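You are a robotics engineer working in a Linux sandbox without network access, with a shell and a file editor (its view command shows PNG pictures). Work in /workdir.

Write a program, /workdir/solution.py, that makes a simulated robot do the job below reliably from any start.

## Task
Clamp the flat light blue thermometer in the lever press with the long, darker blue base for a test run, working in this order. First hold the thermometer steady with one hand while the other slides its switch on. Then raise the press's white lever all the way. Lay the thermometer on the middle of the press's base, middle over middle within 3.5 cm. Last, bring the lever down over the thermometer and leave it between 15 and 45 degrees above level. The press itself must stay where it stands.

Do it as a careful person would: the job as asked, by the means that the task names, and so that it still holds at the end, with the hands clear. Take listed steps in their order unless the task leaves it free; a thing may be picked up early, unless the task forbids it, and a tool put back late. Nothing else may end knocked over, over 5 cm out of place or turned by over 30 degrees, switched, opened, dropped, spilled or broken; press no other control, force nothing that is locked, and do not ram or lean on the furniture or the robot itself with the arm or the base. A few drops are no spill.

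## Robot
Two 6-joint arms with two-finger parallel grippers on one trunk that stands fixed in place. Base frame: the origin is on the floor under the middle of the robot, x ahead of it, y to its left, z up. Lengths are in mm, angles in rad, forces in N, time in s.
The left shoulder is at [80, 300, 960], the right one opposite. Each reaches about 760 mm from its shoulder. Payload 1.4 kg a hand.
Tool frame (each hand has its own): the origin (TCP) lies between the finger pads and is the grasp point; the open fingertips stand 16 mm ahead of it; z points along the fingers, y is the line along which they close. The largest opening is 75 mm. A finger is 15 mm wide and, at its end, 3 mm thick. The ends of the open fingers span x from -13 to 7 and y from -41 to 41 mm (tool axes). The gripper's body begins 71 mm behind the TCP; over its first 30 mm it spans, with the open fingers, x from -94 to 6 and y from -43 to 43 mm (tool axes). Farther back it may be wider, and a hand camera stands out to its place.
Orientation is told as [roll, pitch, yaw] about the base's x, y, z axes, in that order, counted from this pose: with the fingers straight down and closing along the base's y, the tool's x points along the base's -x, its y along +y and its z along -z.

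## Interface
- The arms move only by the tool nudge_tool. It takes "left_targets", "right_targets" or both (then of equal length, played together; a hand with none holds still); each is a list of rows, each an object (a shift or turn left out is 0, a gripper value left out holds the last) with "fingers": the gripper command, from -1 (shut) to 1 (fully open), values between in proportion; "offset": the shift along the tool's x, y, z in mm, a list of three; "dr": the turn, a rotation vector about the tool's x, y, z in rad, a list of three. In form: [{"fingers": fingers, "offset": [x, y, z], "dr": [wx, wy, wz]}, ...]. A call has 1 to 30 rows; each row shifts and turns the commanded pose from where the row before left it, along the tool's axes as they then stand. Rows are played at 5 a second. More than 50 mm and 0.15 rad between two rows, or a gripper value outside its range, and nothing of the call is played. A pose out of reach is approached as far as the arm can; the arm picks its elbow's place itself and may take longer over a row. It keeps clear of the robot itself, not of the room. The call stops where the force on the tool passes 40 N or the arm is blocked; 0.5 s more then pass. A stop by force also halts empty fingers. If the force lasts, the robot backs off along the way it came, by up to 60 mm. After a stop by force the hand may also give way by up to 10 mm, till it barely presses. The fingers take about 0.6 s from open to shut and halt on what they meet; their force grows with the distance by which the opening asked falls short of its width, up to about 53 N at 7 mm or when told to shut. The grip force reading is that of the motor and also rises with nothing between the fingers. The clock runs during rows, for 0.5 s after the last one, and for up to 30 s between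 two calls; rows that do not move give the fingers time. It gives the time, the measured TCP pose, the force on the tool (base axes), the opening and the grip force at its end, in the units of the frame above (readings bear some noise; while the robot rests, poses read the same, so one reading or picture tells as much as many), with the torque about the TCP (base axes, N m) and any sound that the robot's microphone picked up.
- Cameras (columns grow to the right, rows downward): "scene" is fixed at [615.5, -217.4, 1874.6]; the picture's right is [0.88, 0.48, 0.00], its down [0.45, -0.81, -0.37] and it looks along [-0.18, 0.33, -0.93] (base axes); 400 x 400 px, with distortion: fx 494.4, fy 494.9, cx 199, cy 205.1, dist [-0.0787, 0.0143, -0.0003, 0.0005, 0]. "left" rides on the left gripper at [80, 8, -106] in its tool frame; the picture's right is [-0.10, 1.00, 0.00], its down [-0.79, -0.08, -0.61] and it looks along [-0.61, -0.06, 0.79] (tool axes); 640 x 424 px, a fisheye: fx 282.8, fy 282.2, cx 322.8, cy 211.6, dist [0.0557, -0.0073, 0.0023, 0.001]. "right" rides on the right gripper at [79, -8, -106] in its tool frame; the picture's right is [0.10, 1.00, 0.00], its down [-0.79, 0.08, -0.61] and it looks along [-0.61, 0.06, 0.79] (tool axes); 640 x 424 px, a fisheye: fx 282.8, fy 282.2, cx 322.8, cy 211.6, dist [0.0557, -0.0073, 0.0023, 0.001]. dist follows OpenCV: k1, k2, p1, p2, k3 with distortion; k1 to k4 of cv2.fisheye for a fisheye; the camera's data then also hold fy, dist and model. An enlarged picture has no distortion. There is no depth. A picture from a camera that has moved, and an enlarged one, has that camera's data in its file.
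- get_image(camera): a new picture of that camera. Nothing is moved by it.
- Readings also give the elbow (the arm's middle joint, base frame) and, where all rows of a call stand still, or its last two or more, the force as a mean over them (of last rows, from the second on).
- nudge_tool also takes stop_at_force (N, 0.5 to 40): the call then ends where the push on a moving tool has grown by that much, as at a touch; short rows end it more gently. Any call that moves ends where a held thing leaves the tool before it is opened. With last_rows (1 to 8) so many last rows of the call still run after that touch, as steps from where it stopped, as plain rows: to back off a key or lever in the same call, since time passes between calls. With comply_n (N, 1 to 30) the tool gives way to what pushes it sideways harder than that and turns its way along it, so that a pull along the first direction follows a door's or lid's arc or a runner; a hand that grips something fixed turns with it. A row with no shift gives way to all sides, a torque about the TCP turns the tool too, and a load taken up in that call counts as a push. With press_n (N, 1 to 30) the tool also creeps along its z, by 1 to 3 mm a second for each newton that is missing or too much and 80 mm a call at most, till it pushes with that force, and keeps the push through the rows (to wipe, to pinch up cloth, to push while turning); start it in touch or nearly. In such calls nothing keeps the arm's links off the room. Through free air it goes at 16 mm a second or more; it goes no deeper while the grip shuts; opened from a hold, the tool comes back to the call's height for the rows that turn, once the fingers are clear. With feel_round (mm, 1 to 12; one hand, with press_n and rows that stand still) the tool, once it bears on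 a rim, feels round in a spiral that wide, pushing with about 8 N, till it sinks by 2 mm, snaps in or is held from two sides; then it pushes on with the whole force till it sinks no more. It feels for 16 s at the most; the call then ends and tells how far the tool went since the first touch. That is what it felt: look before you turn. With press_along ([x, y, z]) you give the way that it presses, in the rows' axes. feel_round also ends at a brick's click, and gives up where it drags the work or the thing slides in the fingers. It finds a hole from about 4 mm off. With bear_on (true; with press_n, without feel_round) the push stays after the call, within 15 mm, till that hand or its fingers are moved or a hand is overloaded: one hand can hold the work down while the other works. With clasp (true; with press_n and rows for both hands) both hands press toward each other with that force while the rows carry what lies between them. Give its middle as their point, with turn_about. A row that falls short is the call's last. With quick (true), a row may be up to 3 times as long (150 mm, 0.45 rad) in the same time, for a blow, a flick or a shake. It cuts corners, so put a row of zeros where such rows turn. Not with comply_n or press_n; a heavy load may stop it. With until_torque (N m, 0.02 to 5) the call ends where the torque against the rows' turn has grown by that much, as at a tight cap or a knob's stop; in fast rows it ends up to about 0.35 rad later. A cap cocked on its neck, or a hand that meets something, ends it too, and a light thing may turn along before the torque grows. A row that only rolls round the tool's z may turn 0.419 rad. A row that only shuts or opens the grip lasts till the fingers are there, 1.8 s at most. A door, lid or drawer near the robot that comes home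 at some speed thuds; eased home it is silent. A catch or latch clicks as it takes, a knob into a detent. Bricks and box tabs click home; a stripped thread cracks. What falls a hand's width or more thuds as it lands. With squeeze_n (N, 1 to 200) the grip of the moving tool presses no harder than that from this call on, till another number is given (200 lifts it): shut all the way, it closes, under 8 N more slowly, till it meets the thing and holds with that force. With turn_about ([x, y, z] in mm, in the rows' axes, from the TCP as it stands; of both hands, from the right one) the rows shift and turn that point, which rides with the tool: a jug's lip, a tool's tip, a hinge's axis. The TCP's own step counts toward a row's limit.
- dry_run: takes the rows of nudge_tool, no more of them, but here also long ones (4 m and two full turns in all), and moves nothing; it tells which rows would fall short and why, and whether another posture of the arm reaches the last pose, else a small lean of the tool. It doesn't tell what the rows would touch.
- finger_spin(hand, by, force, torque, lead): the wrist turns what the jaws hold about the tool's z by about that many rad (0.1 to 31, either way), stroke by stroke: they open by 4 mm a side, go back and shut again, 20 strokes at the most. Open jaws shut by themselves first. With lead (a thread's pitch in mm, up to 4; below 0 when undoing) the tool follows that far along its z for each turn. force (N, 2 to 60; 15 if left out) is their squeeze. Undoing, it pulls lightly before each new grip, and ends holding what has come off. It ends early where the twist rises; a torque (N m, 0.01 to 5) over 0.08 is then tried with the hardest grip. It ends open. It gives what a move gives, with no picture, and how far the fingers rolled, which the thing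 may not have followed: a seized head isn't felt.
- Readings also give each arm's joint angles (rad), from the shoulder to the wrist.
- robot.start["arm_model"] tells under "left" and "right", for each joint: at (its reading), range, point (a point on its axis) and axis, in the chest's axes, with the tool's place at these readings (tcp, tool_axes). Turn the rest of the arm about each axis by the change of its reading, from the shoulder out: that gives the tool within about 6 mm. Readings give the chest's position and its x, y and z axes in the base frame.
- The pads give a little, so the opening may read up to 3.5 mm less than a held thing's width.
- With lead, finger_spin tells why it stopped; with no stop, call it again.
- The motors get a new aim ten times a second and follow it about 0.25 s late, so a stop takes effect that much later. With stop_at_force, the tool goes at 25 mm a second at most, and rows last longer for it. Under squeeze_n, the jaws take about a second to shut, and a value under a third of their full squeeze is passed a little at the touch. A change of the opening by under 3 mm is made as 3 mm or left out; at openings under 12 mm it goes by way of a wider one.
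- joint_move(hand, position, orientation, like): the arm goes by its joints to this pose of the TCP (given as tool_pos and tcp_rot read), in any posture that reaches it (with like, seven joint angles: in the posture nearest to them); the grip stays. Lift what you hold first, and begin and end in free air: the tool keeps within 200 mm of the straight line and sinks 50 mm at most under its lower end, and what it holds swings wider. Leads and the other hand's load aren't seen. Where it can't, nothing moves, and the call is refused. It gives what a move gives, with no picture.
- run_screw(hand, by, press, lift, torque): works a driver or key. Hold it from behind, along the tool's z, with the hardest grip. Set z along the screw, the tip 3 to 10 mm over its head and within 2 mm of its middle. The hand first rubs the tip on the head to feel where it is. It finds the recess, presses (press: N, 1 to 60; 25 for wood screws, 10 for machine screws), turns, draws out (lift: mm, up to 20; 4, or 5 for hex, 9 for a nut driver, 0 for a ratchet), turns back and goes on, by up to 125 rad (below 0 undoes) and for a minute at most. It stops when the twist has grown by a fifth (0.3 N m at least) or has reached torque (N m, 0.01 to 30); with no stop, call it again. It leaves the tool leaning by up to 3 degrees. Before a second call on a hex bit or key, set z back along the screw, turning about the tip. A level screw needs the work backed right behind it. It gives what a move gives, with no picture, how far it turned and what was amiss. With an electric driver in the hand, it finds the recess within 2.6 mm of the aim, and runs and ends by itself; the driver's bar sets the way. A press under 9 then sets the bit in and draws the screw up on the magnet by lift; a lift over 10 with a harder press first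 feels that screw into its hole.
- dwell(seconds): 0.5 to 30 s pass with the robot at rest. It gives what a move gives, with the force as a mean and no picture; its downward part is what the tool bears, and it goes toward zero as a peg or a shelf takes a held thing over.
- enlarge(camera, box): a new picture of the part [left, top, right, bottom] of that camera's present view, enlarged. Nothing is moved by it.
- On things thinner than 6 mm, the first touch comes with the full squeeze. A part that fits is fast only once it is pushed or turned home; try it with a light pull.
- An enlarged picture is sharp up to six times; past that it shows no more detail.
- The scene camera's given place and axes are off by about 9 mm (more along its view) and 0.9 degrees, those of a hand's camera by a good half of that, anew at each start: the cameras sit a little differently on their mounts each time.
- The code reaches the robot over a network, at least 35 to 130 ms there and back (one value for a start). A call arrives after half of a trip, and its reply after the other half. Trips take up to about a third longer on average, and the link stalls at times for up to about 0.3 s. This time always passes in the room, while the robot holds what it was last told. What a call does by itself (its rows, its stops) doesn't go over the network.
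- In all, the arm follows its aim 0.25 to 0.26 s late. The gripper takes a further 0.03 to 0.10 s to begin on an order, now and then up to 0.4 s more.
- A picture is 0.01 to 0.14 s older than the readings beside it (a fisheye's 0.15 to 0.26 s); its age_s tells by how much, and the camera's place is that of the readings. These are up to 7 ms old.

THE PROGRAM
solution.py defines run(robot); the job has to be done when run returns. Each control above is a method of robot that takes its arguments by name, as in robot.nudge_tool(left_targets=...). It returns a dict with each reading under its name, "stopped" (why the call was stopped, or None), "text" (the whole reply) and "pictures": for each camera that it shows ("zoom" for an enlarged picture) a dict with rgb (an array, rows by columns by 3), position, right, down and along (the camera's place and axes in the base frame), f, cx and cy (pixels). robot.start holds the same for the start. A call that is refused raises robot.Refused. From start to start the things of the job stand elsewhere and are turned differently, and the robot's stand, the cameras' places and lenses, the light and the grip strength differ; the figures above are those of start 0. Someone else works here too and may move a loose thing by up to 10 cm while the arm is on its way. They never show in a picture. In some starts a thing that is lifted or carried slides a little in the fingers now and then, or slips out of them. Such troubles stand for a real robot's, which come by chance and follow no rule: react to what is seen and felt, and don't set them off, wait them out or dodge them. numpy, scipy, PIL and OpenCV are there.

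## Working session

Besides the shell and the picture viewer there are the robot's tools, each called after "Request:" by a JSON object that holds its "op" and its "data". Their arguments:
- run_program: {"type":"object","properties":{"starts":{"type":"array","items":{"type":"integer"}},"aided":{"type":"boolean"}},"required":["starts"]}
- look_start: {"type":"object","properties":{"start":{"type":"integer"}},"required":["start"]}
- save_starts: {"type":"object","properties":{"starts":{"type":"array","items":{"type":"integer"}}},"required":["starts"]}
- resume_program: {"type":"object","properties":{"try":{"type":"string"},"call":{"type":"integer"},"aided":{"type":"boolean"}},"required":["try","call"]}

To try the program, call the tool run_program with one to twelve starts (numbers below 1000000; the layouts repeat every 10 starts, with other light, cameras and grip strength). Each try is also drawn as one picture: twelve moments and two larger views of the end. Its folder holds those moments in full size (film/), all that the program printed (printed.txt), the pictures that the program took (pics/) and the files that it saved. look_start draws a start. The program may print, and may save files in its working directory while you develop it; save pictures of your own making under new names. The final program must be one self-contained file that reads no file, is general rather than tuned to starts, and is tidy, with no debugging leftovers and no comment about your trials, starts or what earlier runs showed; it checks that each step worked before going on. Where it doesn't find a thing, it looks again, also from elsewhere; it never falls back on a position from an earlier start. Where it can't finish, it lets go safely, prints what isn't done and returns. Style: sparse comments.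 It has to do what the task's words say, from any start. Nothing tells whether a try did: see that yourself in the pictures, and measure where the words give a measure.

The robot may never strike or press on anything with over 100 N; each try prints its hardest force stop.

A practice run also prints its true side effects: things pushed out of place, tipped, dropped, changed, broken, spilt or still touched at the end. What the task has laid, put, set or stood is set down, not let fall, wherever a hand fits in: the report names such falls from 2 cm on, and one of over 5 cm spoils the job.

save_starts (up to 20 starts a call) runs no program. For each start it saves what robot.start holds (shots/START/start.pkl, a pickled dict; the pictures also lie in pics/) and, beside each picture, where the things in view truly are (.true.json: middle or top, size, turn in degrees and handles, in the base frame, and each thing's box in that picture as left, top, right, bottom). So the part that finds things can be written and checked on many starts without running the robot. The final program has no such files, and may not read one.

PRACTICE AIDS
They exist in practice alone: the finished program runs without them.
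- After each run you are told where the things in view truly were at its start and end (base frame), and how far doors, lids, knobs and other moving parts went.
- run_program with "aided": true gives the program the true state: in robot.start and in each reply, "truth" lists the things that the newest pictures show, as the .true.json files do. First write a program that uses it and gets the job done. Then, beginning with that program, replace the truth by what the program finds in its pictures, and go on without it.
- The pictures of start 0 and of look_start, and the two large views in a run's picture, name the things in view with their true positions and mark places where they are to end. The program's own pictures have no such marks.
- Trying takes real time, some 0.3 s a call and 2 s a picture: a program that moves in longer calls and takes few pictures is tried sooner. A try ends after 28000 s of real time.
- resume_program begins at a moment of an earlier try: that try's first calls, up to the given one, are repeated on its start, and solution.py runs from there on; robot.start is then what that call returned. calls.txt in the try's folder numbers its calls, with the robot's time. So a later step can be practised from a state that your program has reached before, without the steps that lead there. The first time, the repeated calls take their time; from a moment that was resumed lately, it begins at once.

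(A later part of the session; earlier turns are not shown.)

```bash
cd /workdir && wc -l src/*.py dev/*.py && cat src/a_base.py src/b_shape.py
```

```text
   158 src/a_base.py
   130 src/b_shape.py
   271 src/c_see.py
   192 src/d_move.py
   133 src/e_lever.py
   139 src/f_thermo.py
   378 src/g_job.py
    22 dev/an1.py
    29 dev/cal.py
    23 dev/e1.py
    25 dev/e2.py
    28 dev/e3.py
    36 dev/e4.py
    36 dev/e4b.py
    18 dev/e5.py
    18 dev/e6.py
     6 dev/fake.py
    68 dev/fitdims.py
    36 dev/flex.py
    35 dev/flex2.py
    22 dev/flex3.py
    17 dev/ft.py
     7 dev/ft2.py
    54 dev/ft3.py
    56 dev/hook.py
   127 dev/lib0.py
    16 dev/mos.py
    20 dev/off.py
     9 dev/off2.py
    26 dev/off3.py
    15 dev/ov.py
    26 dev/ref.py
    11 dev/sum.py
    16 dev/tb.py
    21 dev/tv.py
    99 dev/vis.py
    40 dev/x1.py
    43 dev/x2.py
  2406 total
"""Switch the thermometer on and clamp it in the lever press."""
from collections import namedtuple

import cv2
import numpy as np
from scipy.spatial.transform import Rotation

SIDES = ('left', 'right')
OTHER = {'left': 'right', 'right': 'left'}
EX, EY, EZ = np.eye(3)
DOWN = np.diag([-1.0, 1.0, -1.0])
rad, deg, inv = np.radians, np.degrees, np.linalg.inv


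class Failed(Exception):
    pass


# ---------------------------------------------------------------- geometry

def norm(v):
    return np.linalg.norm(v, axis=-1)


def unit(v):
    return v / np.maximum(norm(v), 1e-9)[..., None]


def dot(a, b):
    return (a * b).sum(-1)


def vec(*parts):
    return np.stack(np.broadcast_arrays(*parts), -1).astype(float)


def wrap(a):
    return (a + np.pi) % (2 * np.pi) - np.pi


def grid(*axes):
    return [g.ravel() for g in np.meshgrid(*axes, indexing='ij')]


def pose(R=np.eye(3), p=(0, 0, 0)):
    p = np.asarray(p, float)
    T = np.zeros(np.broadcast_shapes(R.shape[:-2], p.shape[:-1]) + (4, 4))
    T[..., :3, :3], T[..., :3, 3], T[..., 3, 3] = R, p, 1
    return T


def rot(w):
    w = np.array(w, float)
    return Rotation.from_rotvec(w.reshape(-1, 3)).as_matrix().reshape(w.shape + (3,))


def rotvec(T):
    return Rotation.from_matrix(T[..., :3, :3].reshape(-1, 3, 3)).as_rotvec().reshape(T.shape[:-2] + (3,))


def shift(x=0, y=0, z=0):
    return pose(p=vec(x, y, z))


def turn(x=0, y=0, z=0):
    return pose(rot(vec(x, y, z)))


def place(T):
    return T[..., :3, 3]


def heading(T):
    return np.arctan2(T[..., 1, 0], T[..., 0, 0])


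def carry(T, points):
    return points @ np.swapaxes(T[..., :3, :3], -1, -2) + T[..., None, :3, 3]


def frame(z, y):
    z = unit(z)
    y = unit(y - z * dot(y, z)[..., None])
    return pose(np.stack(np.broadcast_arrays(np.cross(y, z), y, z), -1))


def leaning(towards, lean, spin=0):
    return turn(z=towards) @ turn(y=-lean) @ pose(DOWN) @ turn(z=spin)


# ---------------------------------------------------------------- arms

STIFFNESS = np.array([80, 80, 80, 10, 10, 10.0])
SLACK = rad([0.25, 0.65, 0.45, 0.4, 0.27, 0.33])  # lag by friction
FLEX = np.array([0.1, 0.095, 0.1, 0.05, 0.05, 0.06])  # unread bend for each unit of lag


class Arm:
    """Closed-form kinematics; angles are yaw, three pitches, wrist tilt and spin."""

    def __init__(self, start, side):
        model, used = start['arm_model'][side], [0, 1, 3, 4, 5, 6]
        chest = pose(np.array(start['chest axes']).T, start['chest position'])
        pts = carry(chest, np.array(model['point'])[used])
        axes = unit(np.array(model['axis'])[used] @ chest[:3, :3].T)
        tool = chest @ pose(Rotation.from_matrix(np.array(model['tool_axes']).T).as_matrix(), model['tcp'])
        wrist = pts[4] + axes[4] * dot(pts[5] - pts[4], axes[4])
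        self.base = np.r_[pts[0, :2], pts[1, 2]]
        self.lengths = norm(np.diff([self.base, pts[1], pts[2], pts[3], wrist], axis=0))
        self.wrist = carry(inv(tool), wrist[None])[0]
        self.low, self.high = np.full(6, -9.0), np.full(6, 9.0)
        q = self.solve(tool)[0]
        sign = np.sign(dot(self.chain(q)[2], axes))
        span = np.array(model['range'])[used] - np.array(model['at'])[used, None]
        self.low, self.high = np.sort(q[:, None] + sign[:, None] * span).T

    def chain(self, q):
        """Tool pose, joint points and joint axes."""
        c, s = np.cos(q), np.sin(q)
        out, n = vec(c[..., 0], s[..., 0], 0), vec(-s[..., 0], c[..., 0], 0)
        pts = [self.base + 0 * out, self.base + self.lengths[0] * out]
        for length, a in zip(self.lengths[1:], np.moveaxis(np.cumsum(q[..., 1:4], -1), -1, 0)):
            link = np.sin(a)[..., None] * out + np.cos(a)[..., None] * EZ
            pts.append(pts[-1] + length * link)
        tilt = np.cross(n, link)
        z = c[..., 4:5] * link - s[..., 4:5] * n
        x = c[..., 5:] * tilt + s[..., 5:] * np.cross(z, tilt)
        R = np.stack([x, np.cross(z, x), z], -1)
        return (pose(R, pts[-1] - R @ self.wrist), np.stack(pts + pts[-1:], -2),
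                np.stack([EZ + 0 * n, n, n, n, tilt, z], -2))

    def tool(self, q):
        return self.chain(q)[0]

    def solve(self, T):
        """Joint angles for tool poses, and whether they are within reach."""
        r0, upper, fore, last = self.lengths
        x, z = T[..., :3, 0], T[..., :3, 2]
        w = place(T) + T[..., :3, :3] @ self.wrist - self.base
        yaw = np.arctan2(w[..., 1], w[..., 0])
        out, n = vec(np.cos(yaw), np.sin(yaw), 0), vec(-np.sin(yaw), np.cos(yaw), 0)
        link = unit(z - n * dot(z, n)[..., None])
        tilt = np.cross(n, link)
        v = w - last * link - r0 * out
        bend = (dot(v, v) - upper ** 2 - fore ** 2) / (2 * upper * fore)
        elbow = np.arccos(np.clip(bend, -1, 1))
        shoulder = np.arctan2(dot(v, out), v[..., 2]) - np.arctan2(fore * np.sin(elbow), upper + fore * np.cos(elbow))
        q = vec(yaw, shoulder, elbow, wrap(np.arctan2(dot(link, out), link[..., 2]) - shoulder - elbow),
                -np.arcsin(np.clip(dot(z, n), -1, 1)), np.arctan2(dot(x, np.cross(z, tilt)), dot(x, tilt)))
        return q, (np.abs(bend) < 1) & (self.room(q) > 0.06)

    def room(self, q):
        return np.minimum(q - self.low, self.high - q).min(-1)

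    def wind_up(self, q, force, at):
        """How far the soft joints must be led to exert a force at a point."""
        _, pts, axes = self.chain(q)
        return dot(np.cross(axes, at[..., None, :] - pts), force[..., None, :]) / 1000 / STIFFNESS


# ---------------------------------------------------------------- shapes

# Balls (x, y, z, radius) in the tool frame; a finger's y counts from its pad.
FINGER = np.array([
    (3, 2, 13, 3), (-4, 2, 13, 3), (-10, 2, 12, 3), (2, 3, 4, 4), (-8, 3, 4, 4), (-17, 3, 4, 4),
    (1, 4, -8, 5), (-12, 4, -8, 5), (-25, 4, -8, 5), (-1, 6, -21, 7), (-17, 6, -21, 7), (-33, 6, -21, 7),
    (-3, 9, -36, 10), (-22, 9, -36, 10), (-42, 9, -36, 10),
    (-6, 12, -55, 13), (-30, 12, -55, 13), (-54, 12, -55, 13), (-78, 12, -60, 13)], float)
PALM = np.array([(x, y, -82, 18) for x in (-11, -44, -77) for y in (-28, 0, 28)]
                + [(-44, 0, -112, 36), (-44, 0, -150, 38)], float)
CAMERA = np.array([(15, 0, -118, 12), (45, 0, -118, 12), (84, 0, -112, 24)], float)
LINKS = [(3, 0.6, 40), (3, 0, 42), (2, 0.8, 42), (2, 0.6, 42), (2, 0.4, 42), (2, 0.2, 42), (2, 0, 48)]
PADS = np.r_[:12, 19:31]
HAND = 2 * len(FINGER) + len(PALM)


def hand_balls(gap):
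    finger = FINGER + [0, gap / 2, 0, 0]
    return np.vstack([finger, finger * [1, -1, 1, 1], PALM, CAMERA])


ALLOWANCE = np.r_[np.minimum(0.07 * norm(hand_balls(0)[:, :3] - [0, 0, 13]), 14), [14] * len(LINKS)]


def arm_balls(arm, q, gap):
    T, pts, _ = arm.chain(q)
    hand = hand_balls(gap)
    links = np.stack([pts[..., j, :] * (1 - t) + pts[..., j + 1, :] * t for j, t, _ in LINKS], -2)
    return np.concatenate([carry(T, hand[:, :3]), links], -2), np.r_[hand[:, 3], [r for _, _, r in LINKS]]


# Both things have their origin under their middle. The press's x points to its hinge,
# the thermometer's x away from its switch, which slides along -y.
HINGE = np.array([85, 0, 50.0])
BASE_TOP, LEVER_UP, SWITCH_WAY = 14, rad(80), 13


def lever_frame(angle):
    return shift(*HINGE) @ turn(y=angle)


def parts(kind, joint):
    """Rounded boxes: colour, whether it moves, middle, half sizes, edge radius."""
    if kind == 'press':
        rows = [('blue', 0, (0, 0, 7), (100, 40, 7), 6),
                ('blue', 0, (84.2, 18.2, 35), (13.8, 3.7, 25), 2),
                ('blue', 0, (84.2, -18.2, 35), (13.8, 3.7, 25), 2),
                ('white', 1, (-87.5, 0, 0), (97.5, 11.1, 6.5), 4.8),
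                (None, 1, (-50, 0, -20), (12, 12, 14), 2)]
        rows += [(None, 0, (35 + 20 * x, 20 * y, 17), (18 - 14.5 * abs(x), 18 - 14.5 * abs(y), 3), 0)
                 for x, y in ((1, 0), (-1, 0), (0, 1), (0, -1))]
    else:
        rows = [('blue', 0, (0, 0, 11), (55, 22, 11), 9.4),
                ('dark', 0, (-35, 0, 22.3), (8, 13, 0), 0),
                ('dark', 0, (5.2, 0, 22.3), (10.1, 18.1, 0), 0),
                (None, 0, (-35, 6.5 - joint, 27), (7, 5.8, 5), 2)]
    return [(colour, moves, (lever_frame(joint) if moves else np.eye(4)) @ shift(*middle), np.array(half, float), r)
            for colour, moves, middle, half, r in rows]


def distance(boxes, T, points):
    """Signed distance from points to the nearest of the boxes of a thing at T."""
    best = np.inf
    for _, _, B, half, r in boxes:
        d = np.abs(carry(inv(T @ B), points)) - (half - r)
        best = np.minimum(best, norm(np.maximum(d, 0)) + np.minimum(d.max(-1), 0) - r)
    return best


def ray_entry(box, eye, points):
    local = carry(inv(box[2]), np.vstack([eye, points]))
    d = local[1:] - local[0] + 1e-9
    a, b = (-box[3] - 1 - local[0]) / d, (box[3] + 1 - local[0]) / d
    enter, leave = np.minimum(a, b).max(1), np.maximum(a, b).min(1)
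    return np.where(np.maximum(enter, 0) < leave, enter, np.inf)


def box_edges(half, r, eye, spacing):
    """Rows of point, outward normal and tangent on the outline of a rounded box."""
    inner, rows = half - r, []
    for a in np.flatnonzero(inner >= 2):
        b = [k for k in range(3) if k != a]
        n = max(2, int(2 * inner[a] / (spacing if r else spacing / 2)))
        along = ((np.arange(n) + 0.5) / n * 2 - 1) * (inner[a] - (0 if r else 1.5))
        for corner in np.array([(1, 1), (1, -1), (-1, 1), (-1, -1)]):
            if r:
                d = eye[b] - inner[b] * corner
                angles = np.arctan2(d[1], d[0]) + np.array([1, -1]) * np.arccos(min(1, r / norm(d)))
                normals = [m for m in vec(np.cos(angles), np.sin(angles)) if (m * corner >= 0).all()]
            else:
                normals = [np.array([corner[0], 0.0])] if corner[1] > 0 else []
            for m in normals:
                block = np.zeros((n, 3, 3))
                block[:, 0, a], block[:, 2, a] = along, 1
                block[:, 0, b], block[:, 1, b] = inner[b] * corner + r * m, m
                rows.append(block)
    return np.concatenate(rows) if rows else np.zeros((0, 3, 3))


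def outline(kind, joint, eye, spacing=4.0):
    """The edges that show from eye, with their colours and whether they are on the lever."""
    boxes = parts(kind, joint)
    edges, colours, moving = [], [], []
    for i, (colour, moves, B, half, r) in enumerate(boxes):
        if colour is None:
            continue
        e = box_edges(half, r, carry(inv(B), eye[None])[0], spacing) @ B[:3, :3].T
        e[:, 0] += place(B)
        for j, other in enumerate(boxes):
            if j != i and other[3][2] > 0 and (r or j):
                entry = ray_entry(other, eye, e[:, 0])
                e = e[np.isinf(entry) if other[0] in (colour, None) else entry > 1]
        edges.append(e)
        colours += [colour] * len(e)
        moving += [moves] * len(e)
    return np.concatenate(edges), np.array(colours), np.array(moving, bool)


def finger_outline(gap):
    line = np.array([(-44, 2.1, -27), (-34, 1.7, -13), (-25, 1.8, 0), (-12, 0, 14), (-4, 0, 16), (5.9, 0, 16),
                     (5.9, 2.9, 16), (6, 4.3, 8), (6, 5.8, 0), (6, 7.4, -10), (6, 11.5, -20), (6, 15.7, -30),
                     (6, 19.9, -40), (6, 23.1, -48)]) + [0, gap / 2, 0]
    step = np.diff(line, axis=0)
    points = np.vstack([line[:-1] + t * step for t in (0.17, 0.5, 0.83)])
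    tangents = np.tile(unit(step), (3, 1))
    one = np.stack([points, np.cross(tangents, points - [80, 0, -106]), tangents], 1)
    one[:, 1] = unit(one[:, 1])
    return np.concatenate([one, one * [1, -1, 1]])
```

```bash
cd /workdir && cat src/d_move.py src/e_lever.py
```

```text
# ---------------------------------------------------------------- moving

def rows_between(T):
    step = inv(T[:-1]) @ T[1:]
    return place(step), rotvec(step)


def resample(way, n):
    along = np.r_[0, np.cumsum(norm(np.diff(way, axis=0)) + 1e-9)]
    return vec(*(np.interp(np.linspace(0, along[-1], n + 1), along, column) for column in way.T))


class Body:
    """The robot and what it knows of its surroundings. Angles and poses are the true ones as far as known."""

    def __init__(self, robot):
        self.robot, self.state = robot, dict(robot.start)
        self.arms = {side: Arm(robot.start, side) for side in SIDES}
        self.world = World(self.arms, min(robot.start[side + '_tool_pos'][2] for side in SIDES))
        self.aim = {side: self.reading(side) for side in SIDES}
        self.rest = {}
        self.front, self.back, self.bare = 0, np.inf, None
        self.rng, self.setbacks = np.random.default_rng(0), 0

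    def whim(self, shape):
        """Noise for the planners' costs, so that what has failed is not planned the same way again."""
        return min(self.setbacks, 3) * self.rng.random(shape)

    def reading(self, side):
        R = Rotation.from_euler('xyz', self.state[side + '_tcp_rot']).as_matrix() @ DOWN
        return self.arms[side].solve(pose(R, self.state[side + '_tool_pos']))[0]

    def offset(self, side):
        return self.world.x[JOINTS[side]]

    def q(self, side):
        lag = self.aim[side] - self.reading(side)
        return self.reading(side) + self.offset(side) - FLEX * (lag - np.clip(lag, -SLACK, SLACK))

    def tool(self, side):
        return self.arms[side].tool(self.q(side))

    def gap(self, side):
        return self.state[side + '_finger_gap']

    def balls(self, side):
        return arm_balls(self.arms[side], self.q(side), self.gap(side))

    def send(self, ways, pace=1.0, gaps=None, rest=0, **options):
        """Lead arms through lists of joint angles; False if the call fell short or was stopped."""
        ways = {side: np.vstack([self.aim[side], np.array(way) - self.offset(side)]) for side, way in ways.items()}
        for n in range(1, 400):
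            steps = {side: rows_between(self.arms[side].tool(resample(way, n))) for side, way in ways.items()}
            if all(norm(p).max() < 40 * pace and norm(w).max() < 0.14 * pace for p, w in steps.values()):
                break
        rows = {}
        for side, (p, w) in steps.items():
            rows[side] = [{'offset': a.tolist(), 'dr': b.tolist()} for a, b in zip(p, w)] + [{} for _ in range(rest)]
            if side in (gaps or {}):
                rows[side][0]['fingers'] = float(np.clip(gaps[side] / 37.5 - 1, -1, 1))
        for i in range(0, n + rest, 30):
            reply = self.robot.nudge_tool(**{side + '_targets': r[i:i + 30] for side, r in rows.items()}, **options)
            self.state.update(reply)
            for side in ways:
                self.aim[side] = resample(ways[side], n)[min(i + 30, n)]
            short = [line for line in reply['text'].splitlines() if 'short by' in line]
            halted = [side for side in SIDES if reply['stopped'] or any(side + ' hand' in line for line in short)]
            self.aim.update({side: self.reading(side) for side in halted})
            if halted:
                return False
        return True

    def led(self, side):
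        return self.aim[side] + self.offset(side)

    def fingers(self, side, gap, force=200):
        self.send({side: [self.led(side)]}, gaps={side: gap}, rest=5 if force < 200 else 3, squeeze_n=force)

    def follow(self, side, way, pace):
        last = way[-1] - (way[-2] if len(way) > 1 else self.q(side))
        return self.send({side: [*way[:-1], way[-1] + 0.7 * SLACK * np.clip(last / rad(1), -1, 1)]}, pace)

    def settle(self, side, T, within=1.5):
        """Work off what the joints' friction leaves short of T."""
        goal = self.arms[side].solve(T)[0]
        for _ in range(4):
            if norm(place(self.tool(side)) - place(T)) < within:
                return True
            miss, lag = goal - self.q(side), self.led(side) - self.q(side)
            lead = np.sign(miss) * np.clip(lag * np.sign(miss), 0.7 * SLACK, 2 * SLACK)
            self.send({side: [goal + lead * (np.abs(miss) > rad(0.1))]})
        return norm(place(self.tool(side)) - place(T)) < 3 * within

    def line(self, side, T, pace=0.4):
        arm, start = self.arms[side], self.tool(side)
        t = np.linspace(0, 1, 7)[1:, None]
        R = start[:3, :3] @ rot(t * rotvec(inv(start) @ T))
        points = place(start) + t * (place(T) - place(start))
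        way = arm.solve(pose(R, points))[0]
        way = way[np.logical_and.accumulate((norm(place(arm.tool(way)) - points) < 3) & (arm.room(way) > 0))]
        return len(way) > 0 and self.follow(side, way, pace) and len(way) == len(points)

    def scene(self, lever=None, thermometer=None):
        """Boxes and poses of the two things, as they are or as they will be."""
        w = self.world
        return {'press': (parts('press', w.joint('press') if lever is None else lever), w.thing('press')),
                'thermometer': (parts('thermometer', w.switch), w.thing('thermometer') if thermometer is None else thermometer)}

    def room(self, side, q, gap, scene=None, touch=(), other=None):
        """Least distance of the arm to anything, less an allowance that grows away from the fingertips."""
        centres, radii = arm_balls(self.arms[side], q, gap)
        height = centres[..., 2] - self.world.top
        clutter = np.maximum(height - 70, np.minimum(self.back - centres[..., 0], 430 - np.abs(centres[..., 1])))
        clutter[..., PADS] = np.inf
        if 'counter' in touch:
            height[..., PADS] = np.inf
        d = np.minimum(height, clutter)
        for kind, (boxes, T) in (self.scene() if scene is None else scene).items():
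            near = distance(boxes, T, centres)
            if kind in touch:
                near[..., PADS] = np.inf
            d = np.minimum(d, near)
        least = (d - radii - ALLOWANCE).min(-1)
        return least if other is None else np.minimum(least, apart((centres, radii), other))

    def route(self, side, goal, gap):
        """A short way through free air, straight or by one or two via points."""
        arm, start, other = self.arms[side], self.q(side), self.balls(OTHER[side])

        def room(q):
            return np.where(arm.room(q) > 0.02, self.room(side, q, gap, other=other), -50)

        ends = np.minimum(room(np.array([start, goal])) - 1.5, 15)

        def around(q, n):
            T = arm.tool(q) @ shift(z=-self.rng.uniform(0, 90, n))
            via, ok = arm.solve(pose(p=self.rng.normal([-20, 0, 50], [35, 35, 45], (n, 3))) @ T)
            return via[ok & (room(via) > 15)]

        ways = [np.array([start, goal])]
        first, second, middle = around(start, 40), around(goal, 40), around((start + goal) / 2, 40)
        ways += [np.array([start, via, goal]) for via in (*first, *second, *middle)]
        ways += [np.array([start, a, b, goal]) for a, b in zip(first, second)]
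        ways += [np.array([start, a, self.rest.get(side, m), b, goal]) for a, m, b in zip(first, middle, second)]
        best = (-np.inf, None)
        for way in sorted(ways, key=lambda w: norm(np.diff(w, axis=0)).sum()):
            q = resample(way, 30)
            gone = norm(place(arm.tool(q))[:, None] - place(arm.tool(q[[0, -1]])))
            spare = (room(q) - np.minimum((ends + 0.2 * gone).min(1), 15)).min()
            if spare > 0:
                return way[1:]
            best = max(best, (spare, way), key=lambda b: b[0])
        if best[0] < -12:
            raise Failed(f'no free way for the {side} hand')
        return best[1][1:]

    def travel(self, side, T, gap=75):
        goal = self.arms[side].solve(T)[0]
        if abs(gap - self.gap(side)) > 4:
            self.fingers(side, gap)
        for _ in range(2):
            if self.follow(side, self.route(side, goal, gap), 0.8):
                return
        raise Failed(f'the {side} hand was held up on its way')

    def view(self, side, near=None, size=0):
        """A new picture with the robot's own parts masked; the scene camera's is enlarged around near."""
        if side != 'scene':
            view = View(self.robot.get_image(camera=side)['pictures'][side], side, self.arms[side], self.reading(side))
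        elif near is None:
            view = View(self.robot.get_image(camera='scene')['pictures']['scene'])
        else:
            whole = View(self.robot.start['pictures']['scene'])
            local = carry(inv(self.world.camera(whole)), near[None])[0]
            half = max(34, size * whole.focal[0] / local[2])
            middle = np.clip(whole.pixels(local), half, np.array(whole.clear.shape[::-1]) - half)
            box = [int(v) for v in (*(middle - half), *(middle + half))]
            view = View(self.robot.enlarge(camera='scene', box=box)['pictures']['zoom'])
        for arm in SIDES:
            centres, radii = self.balls(arm)
            count = HAND if arm == side else len(radii)
            view.hide(carry(inv(self.world.camera(view)), centres[:count]), radii[:count])
        return view


def apart(a, b):
    """Least distance between two arms' balls, less an allowance."""
    ca, cb = (np.float32(c - [500, 0, 1000]) for c in (a[0], b[0]))
    square = dot(ca, ca)[..., None] + dot(cb, cb)[..., None, :] - 2 * ca @ np.swapaxes(cb, -1, -2)
    return (np.sqrt(np.abs(square)) - np.float32(1.1 * (a[1][:, None] + b[1]) + 4)).min((-1, -2))


# ---------------------------------------------------------------- planning the lever

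GRIP_RADIUS, LEVER_GAP, PRESS_WEIGHT = 167, 46, 7
EFFORTS = np.arange(4, 31, 2.0)
# inward: force toward the hinge for each newton along the arc; share: the holding hand's part of the level force
Style = namedtuple('Style', 'sign inward share spots')
STYLES = [Style(1, 0, 0.45, [-72, -58, -42, -24]), Style(-1, 0.6, 0.3, [-72, -58]), Style(-1, 0.15, 0.45, [31, 38])]


def strain(arm, q, lead):
    """Above 1, leading the joints by this much is more than the arm allows."""
    T, pts, axes = arm.chain(q)
    swing = (lead[..., None] * axes).sum(-2)
    way = (lead[..., None] * np.cross(axes, place(T)[..., None, :] - pts)).sum(-2)
    within = (arm.room(q + lead) > 0.03) & ((q + lead)[..., 2] > 0.2)
    return np.where(within, np.maximum(norm(way) / 185, norm(swing) / rad(36)), 9)


def lever_load(angle, style):
    """Grip point, the force there for each newton along the arc, and the holding hand's answer to it."""
    L = lever_frame(angle)
    force = style.sign * L[..., :3, 2] + style.inward * L[..., :3, 0]
    return place(L @ shift(-GRIP_RADIUS)), force, -style.share * force * EX


def stands(angle, style, effort, spot, weight):
    """Whether the press neither tips nor slides while it is held down at a spot."""
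    point, force, answer = lever_load(angle, style)
    force, answer = force * effort[..., None], answer * effort[..., None] - weight[..., None] * EZ
    total = force + answer - PRESS_WEIGHT * EZ
    moment = np.cross(point, force) + np.cross(spot, answer)
    load = -total[..., 2]
    push = np.abs(total[..., 0]) + np.abs(moment[..., 2]) / 100
    return ((np.abs(moment[..., 0]) < 30 * load) & (np.abs(moment[..., 1]) < 88 * load)
            & (push < 0.45 * load - 1) & (np.abs(answer[..., 0]) < 0.4 * weight))


def fingertip(T):
    """The lowest point of the shut fingers, in the tool frame."""
    slope = -T[..., 2, 0]
    return vec(-3 + 8 * np.clip(slope / 0.15, -1, 1), 3 * np.clip(-T[..., 2, 1] / 0.15, -1, 1), 16)


def holds(body, side, angles, style):
    """Ways to hold the base down: poses in the press's frame, and the effort each allows at each angle."""
    arm, press = body.arms[side], body.world.thing('press')
    x, y, towards, lean, spin = grid(style.spots, [-14, -7, 0, 7, 14], rad(np.arange(0, 360, 15)),
                                     rad(np.arange(10, 70, 7)), rad([-115, -90, -60, -30, 0, 30, 60, 90, 115]))
    spot, R = vec(x, y, BASE_TOP), leaning(towards, lean, spin)
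    T = pose(p=spot) @ R @ pose(p=-fingertip(R))
    q, ok = arm.solve(press @ T)
    keep = np.flatnonzero(ok & (q[:, 2] > 0.3) & arm.solve(press @ T @ shift(z=-40))[1])
    at, mid = carry(press, spot[keep]), angles[len(angles) // 2]
    down = arm.wind_up(q[keep], -EZ, at)
    weight = np.zeros(len(keep))
    across = arm.wind_up(q[keep], press[:3, :3] @ lever_load(max(mid, rad(50)), style)[2], at)
    for newtons in range(8, 33, 2):
        weight[strain(arm, q[keep], newtons * down + 0.7 * newtons * across) < 1] = newtons
    able = stands(angles[:, None], style, EFFORTS, spot[keep, None, None], weight[:, None, None])
    effort = np.where(able, EFFORTS, 0).max(-1)
    hovering = arm.solve(shift(z=2) @ press @ T[keep])[0]
    free = np.zeros(len(keep), bool)
    for k in np.argsort(angles):
        i = np.flatnonzero(~free & (effort[:, k] > 0))
        free[i] = body.room(side, hovering[i], 0, body.scene(angles[k])) > 0
        effort[:, k] *= free
    best_first = np.argsort(-effort.sum(1) / np.maximum((effort > 0).sum(1), 1) - 0.1 * weight + 0.5 * np.abs(q[keep, 4]))
    best_first = best_first[effort[best_first].max(1) > 0]
    kinds = vec(x[keep], np.round(towards[keep] / rad(30)), np.round(spin[keep] / rad(60)), lean[keep] > rad(48),
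                np.minimum((effort == 0).sum(1), 1))
    best = best_first[np.sort(np.unique(kinds[best_first], axis=0, return_index=True)[1])][:300]
    return T[keep[best]], q[keep[best]], weight[best], effort[best]


def lever_grips(body, side, angles, style):
    """Grips on the lever in its own frame, their joint angles and the effort each allows at each angle."""
    arm, press = body.arms[side], body.world.thing('press')
    roll, pitch, flip = grid(rad(np.arange(-120, 121, 15)), rad(np.arange(-60, 106, 15)), [0, np.pi])
    G = shift(-GRIP_RADIUS) @ turn(x=roll) @ turn(y=-pitch) @ pose(DOWN) @ turn(z=flip) @ shift(5, 0, -1)
    T = press @ lever_frame(angles) @ G[:, None]
    q, ok = arm.solve(T)
    back, back_ok = arm.solve(T @ shift(z=-35))
    ok &= back_ok & (q[..., 2] > 0.3)
    for k, angle in enumerate(angles):
        i, scene = np.flatnonzero(ok[:, k]), body.scene(angle)
        ok[i, k] = np.minimum(body.room(side, q[i, k], LEVER_GAP, scene), body.room(side, back[i, k], LEVER_GAP, scene)) > 1
    keep = ok.any(1)
    point, force, _ = lever_load(angles, style)
    lead = arm.wind_up(q[keep], force @ press[:3, :3].T, carry(press, point))
    effort = np.max([newtons * (strain(arm, q[keep], newtons * lead) < 1) for newtons in EFFORTS], 0)
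    awkward = 1.5 * np.abs(np.sin(roll[keep])) + 2 * body.whim(keep.sum())
    return G[keep], q[keep], (effort - awkward[:, None] - 8 * np.maximum(np.abs(q[keep, :, 4]) - 1, 0)) * ok[keep]


def plan_stroke(body, start, end, needed):
    """The first of up to three strokes that take the lever from start to end with the most force in hand."""
    angles = np.linspace(start, end, max(2, int(np.ceil(abs(end - start) / rad(10.5))) + 1))
    options = {}
    for holder, style in [(side, style) for side in SIDES for style in STYLES if style.sign * (end - start) > 0]:
        lifter = OTHER[holder]
        H, qh, weight, held = holds(body, holder, angles, style)
        G, ql, lifted = lever_grips(body, lifter, angles, style)
        g, k = np.nonzero(lifted > 0)
        if not len(g):
            continue
        lifting = arm_balls(body.arms[lifter], ql[g, k], LEVER_GAP)
        jumps = np.abs(np.diff(ql, axis=1)).max(-1) > rad(45)
        for h in range(len(H)):
            space = np.full(lifted.shape, -1.0)
            space[g, k] = apart(lifting, arm_balls(body.arms[holder], qh[h], 0))
            power = np.minimum(lifted, held[h])
            value = np.minimum(power, needed) + 0.1 * power + 0.1 * np.minimum(space, 20)
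            value[(space < 0) | (power <= 0)] = 0
            for i in range(len(angles)):
                for j in range(i + 1, len(angles)):
                    least = value[:, i:j + 1].min(1) * ~jumps[:, i:j].any(1)
                    if least.max() > options.get((i, j), (0,))[0]:
                        options[i, j] = (least.max(), holder, H[h], weight[h], G[least.argmax()], style, angles[j])
    last = len(angles) - 1
    cuts = [(0, last)] + [(0, i, last) for i in range(1, last)]
    cuts += [(0, i, j, last) for i in range(1, last) for j in range(i + 1, last)]

    def worth(cut):
        values = [options.get(part, (-20,))[0] for part in zip(cut, cut[1:])]
        return min(values) + 0.2 * np.mean(values) - 2.5 * len(values) - 100 * (cut[:2] not in options)

    cut = max(cuts, key=worth)
    if cut[:2] not in options:
        raise Failed('the lever is out of reach for two hands')
    plan_stroke.info = [(deg(angles[j]).round(), round(options.get((i, j), (0,))[0], 1), options.get((i, j), (0, '-'))[1]) for i, j in zip(cut, cut[1:])]
    return options[cut[:2]][1:]
```

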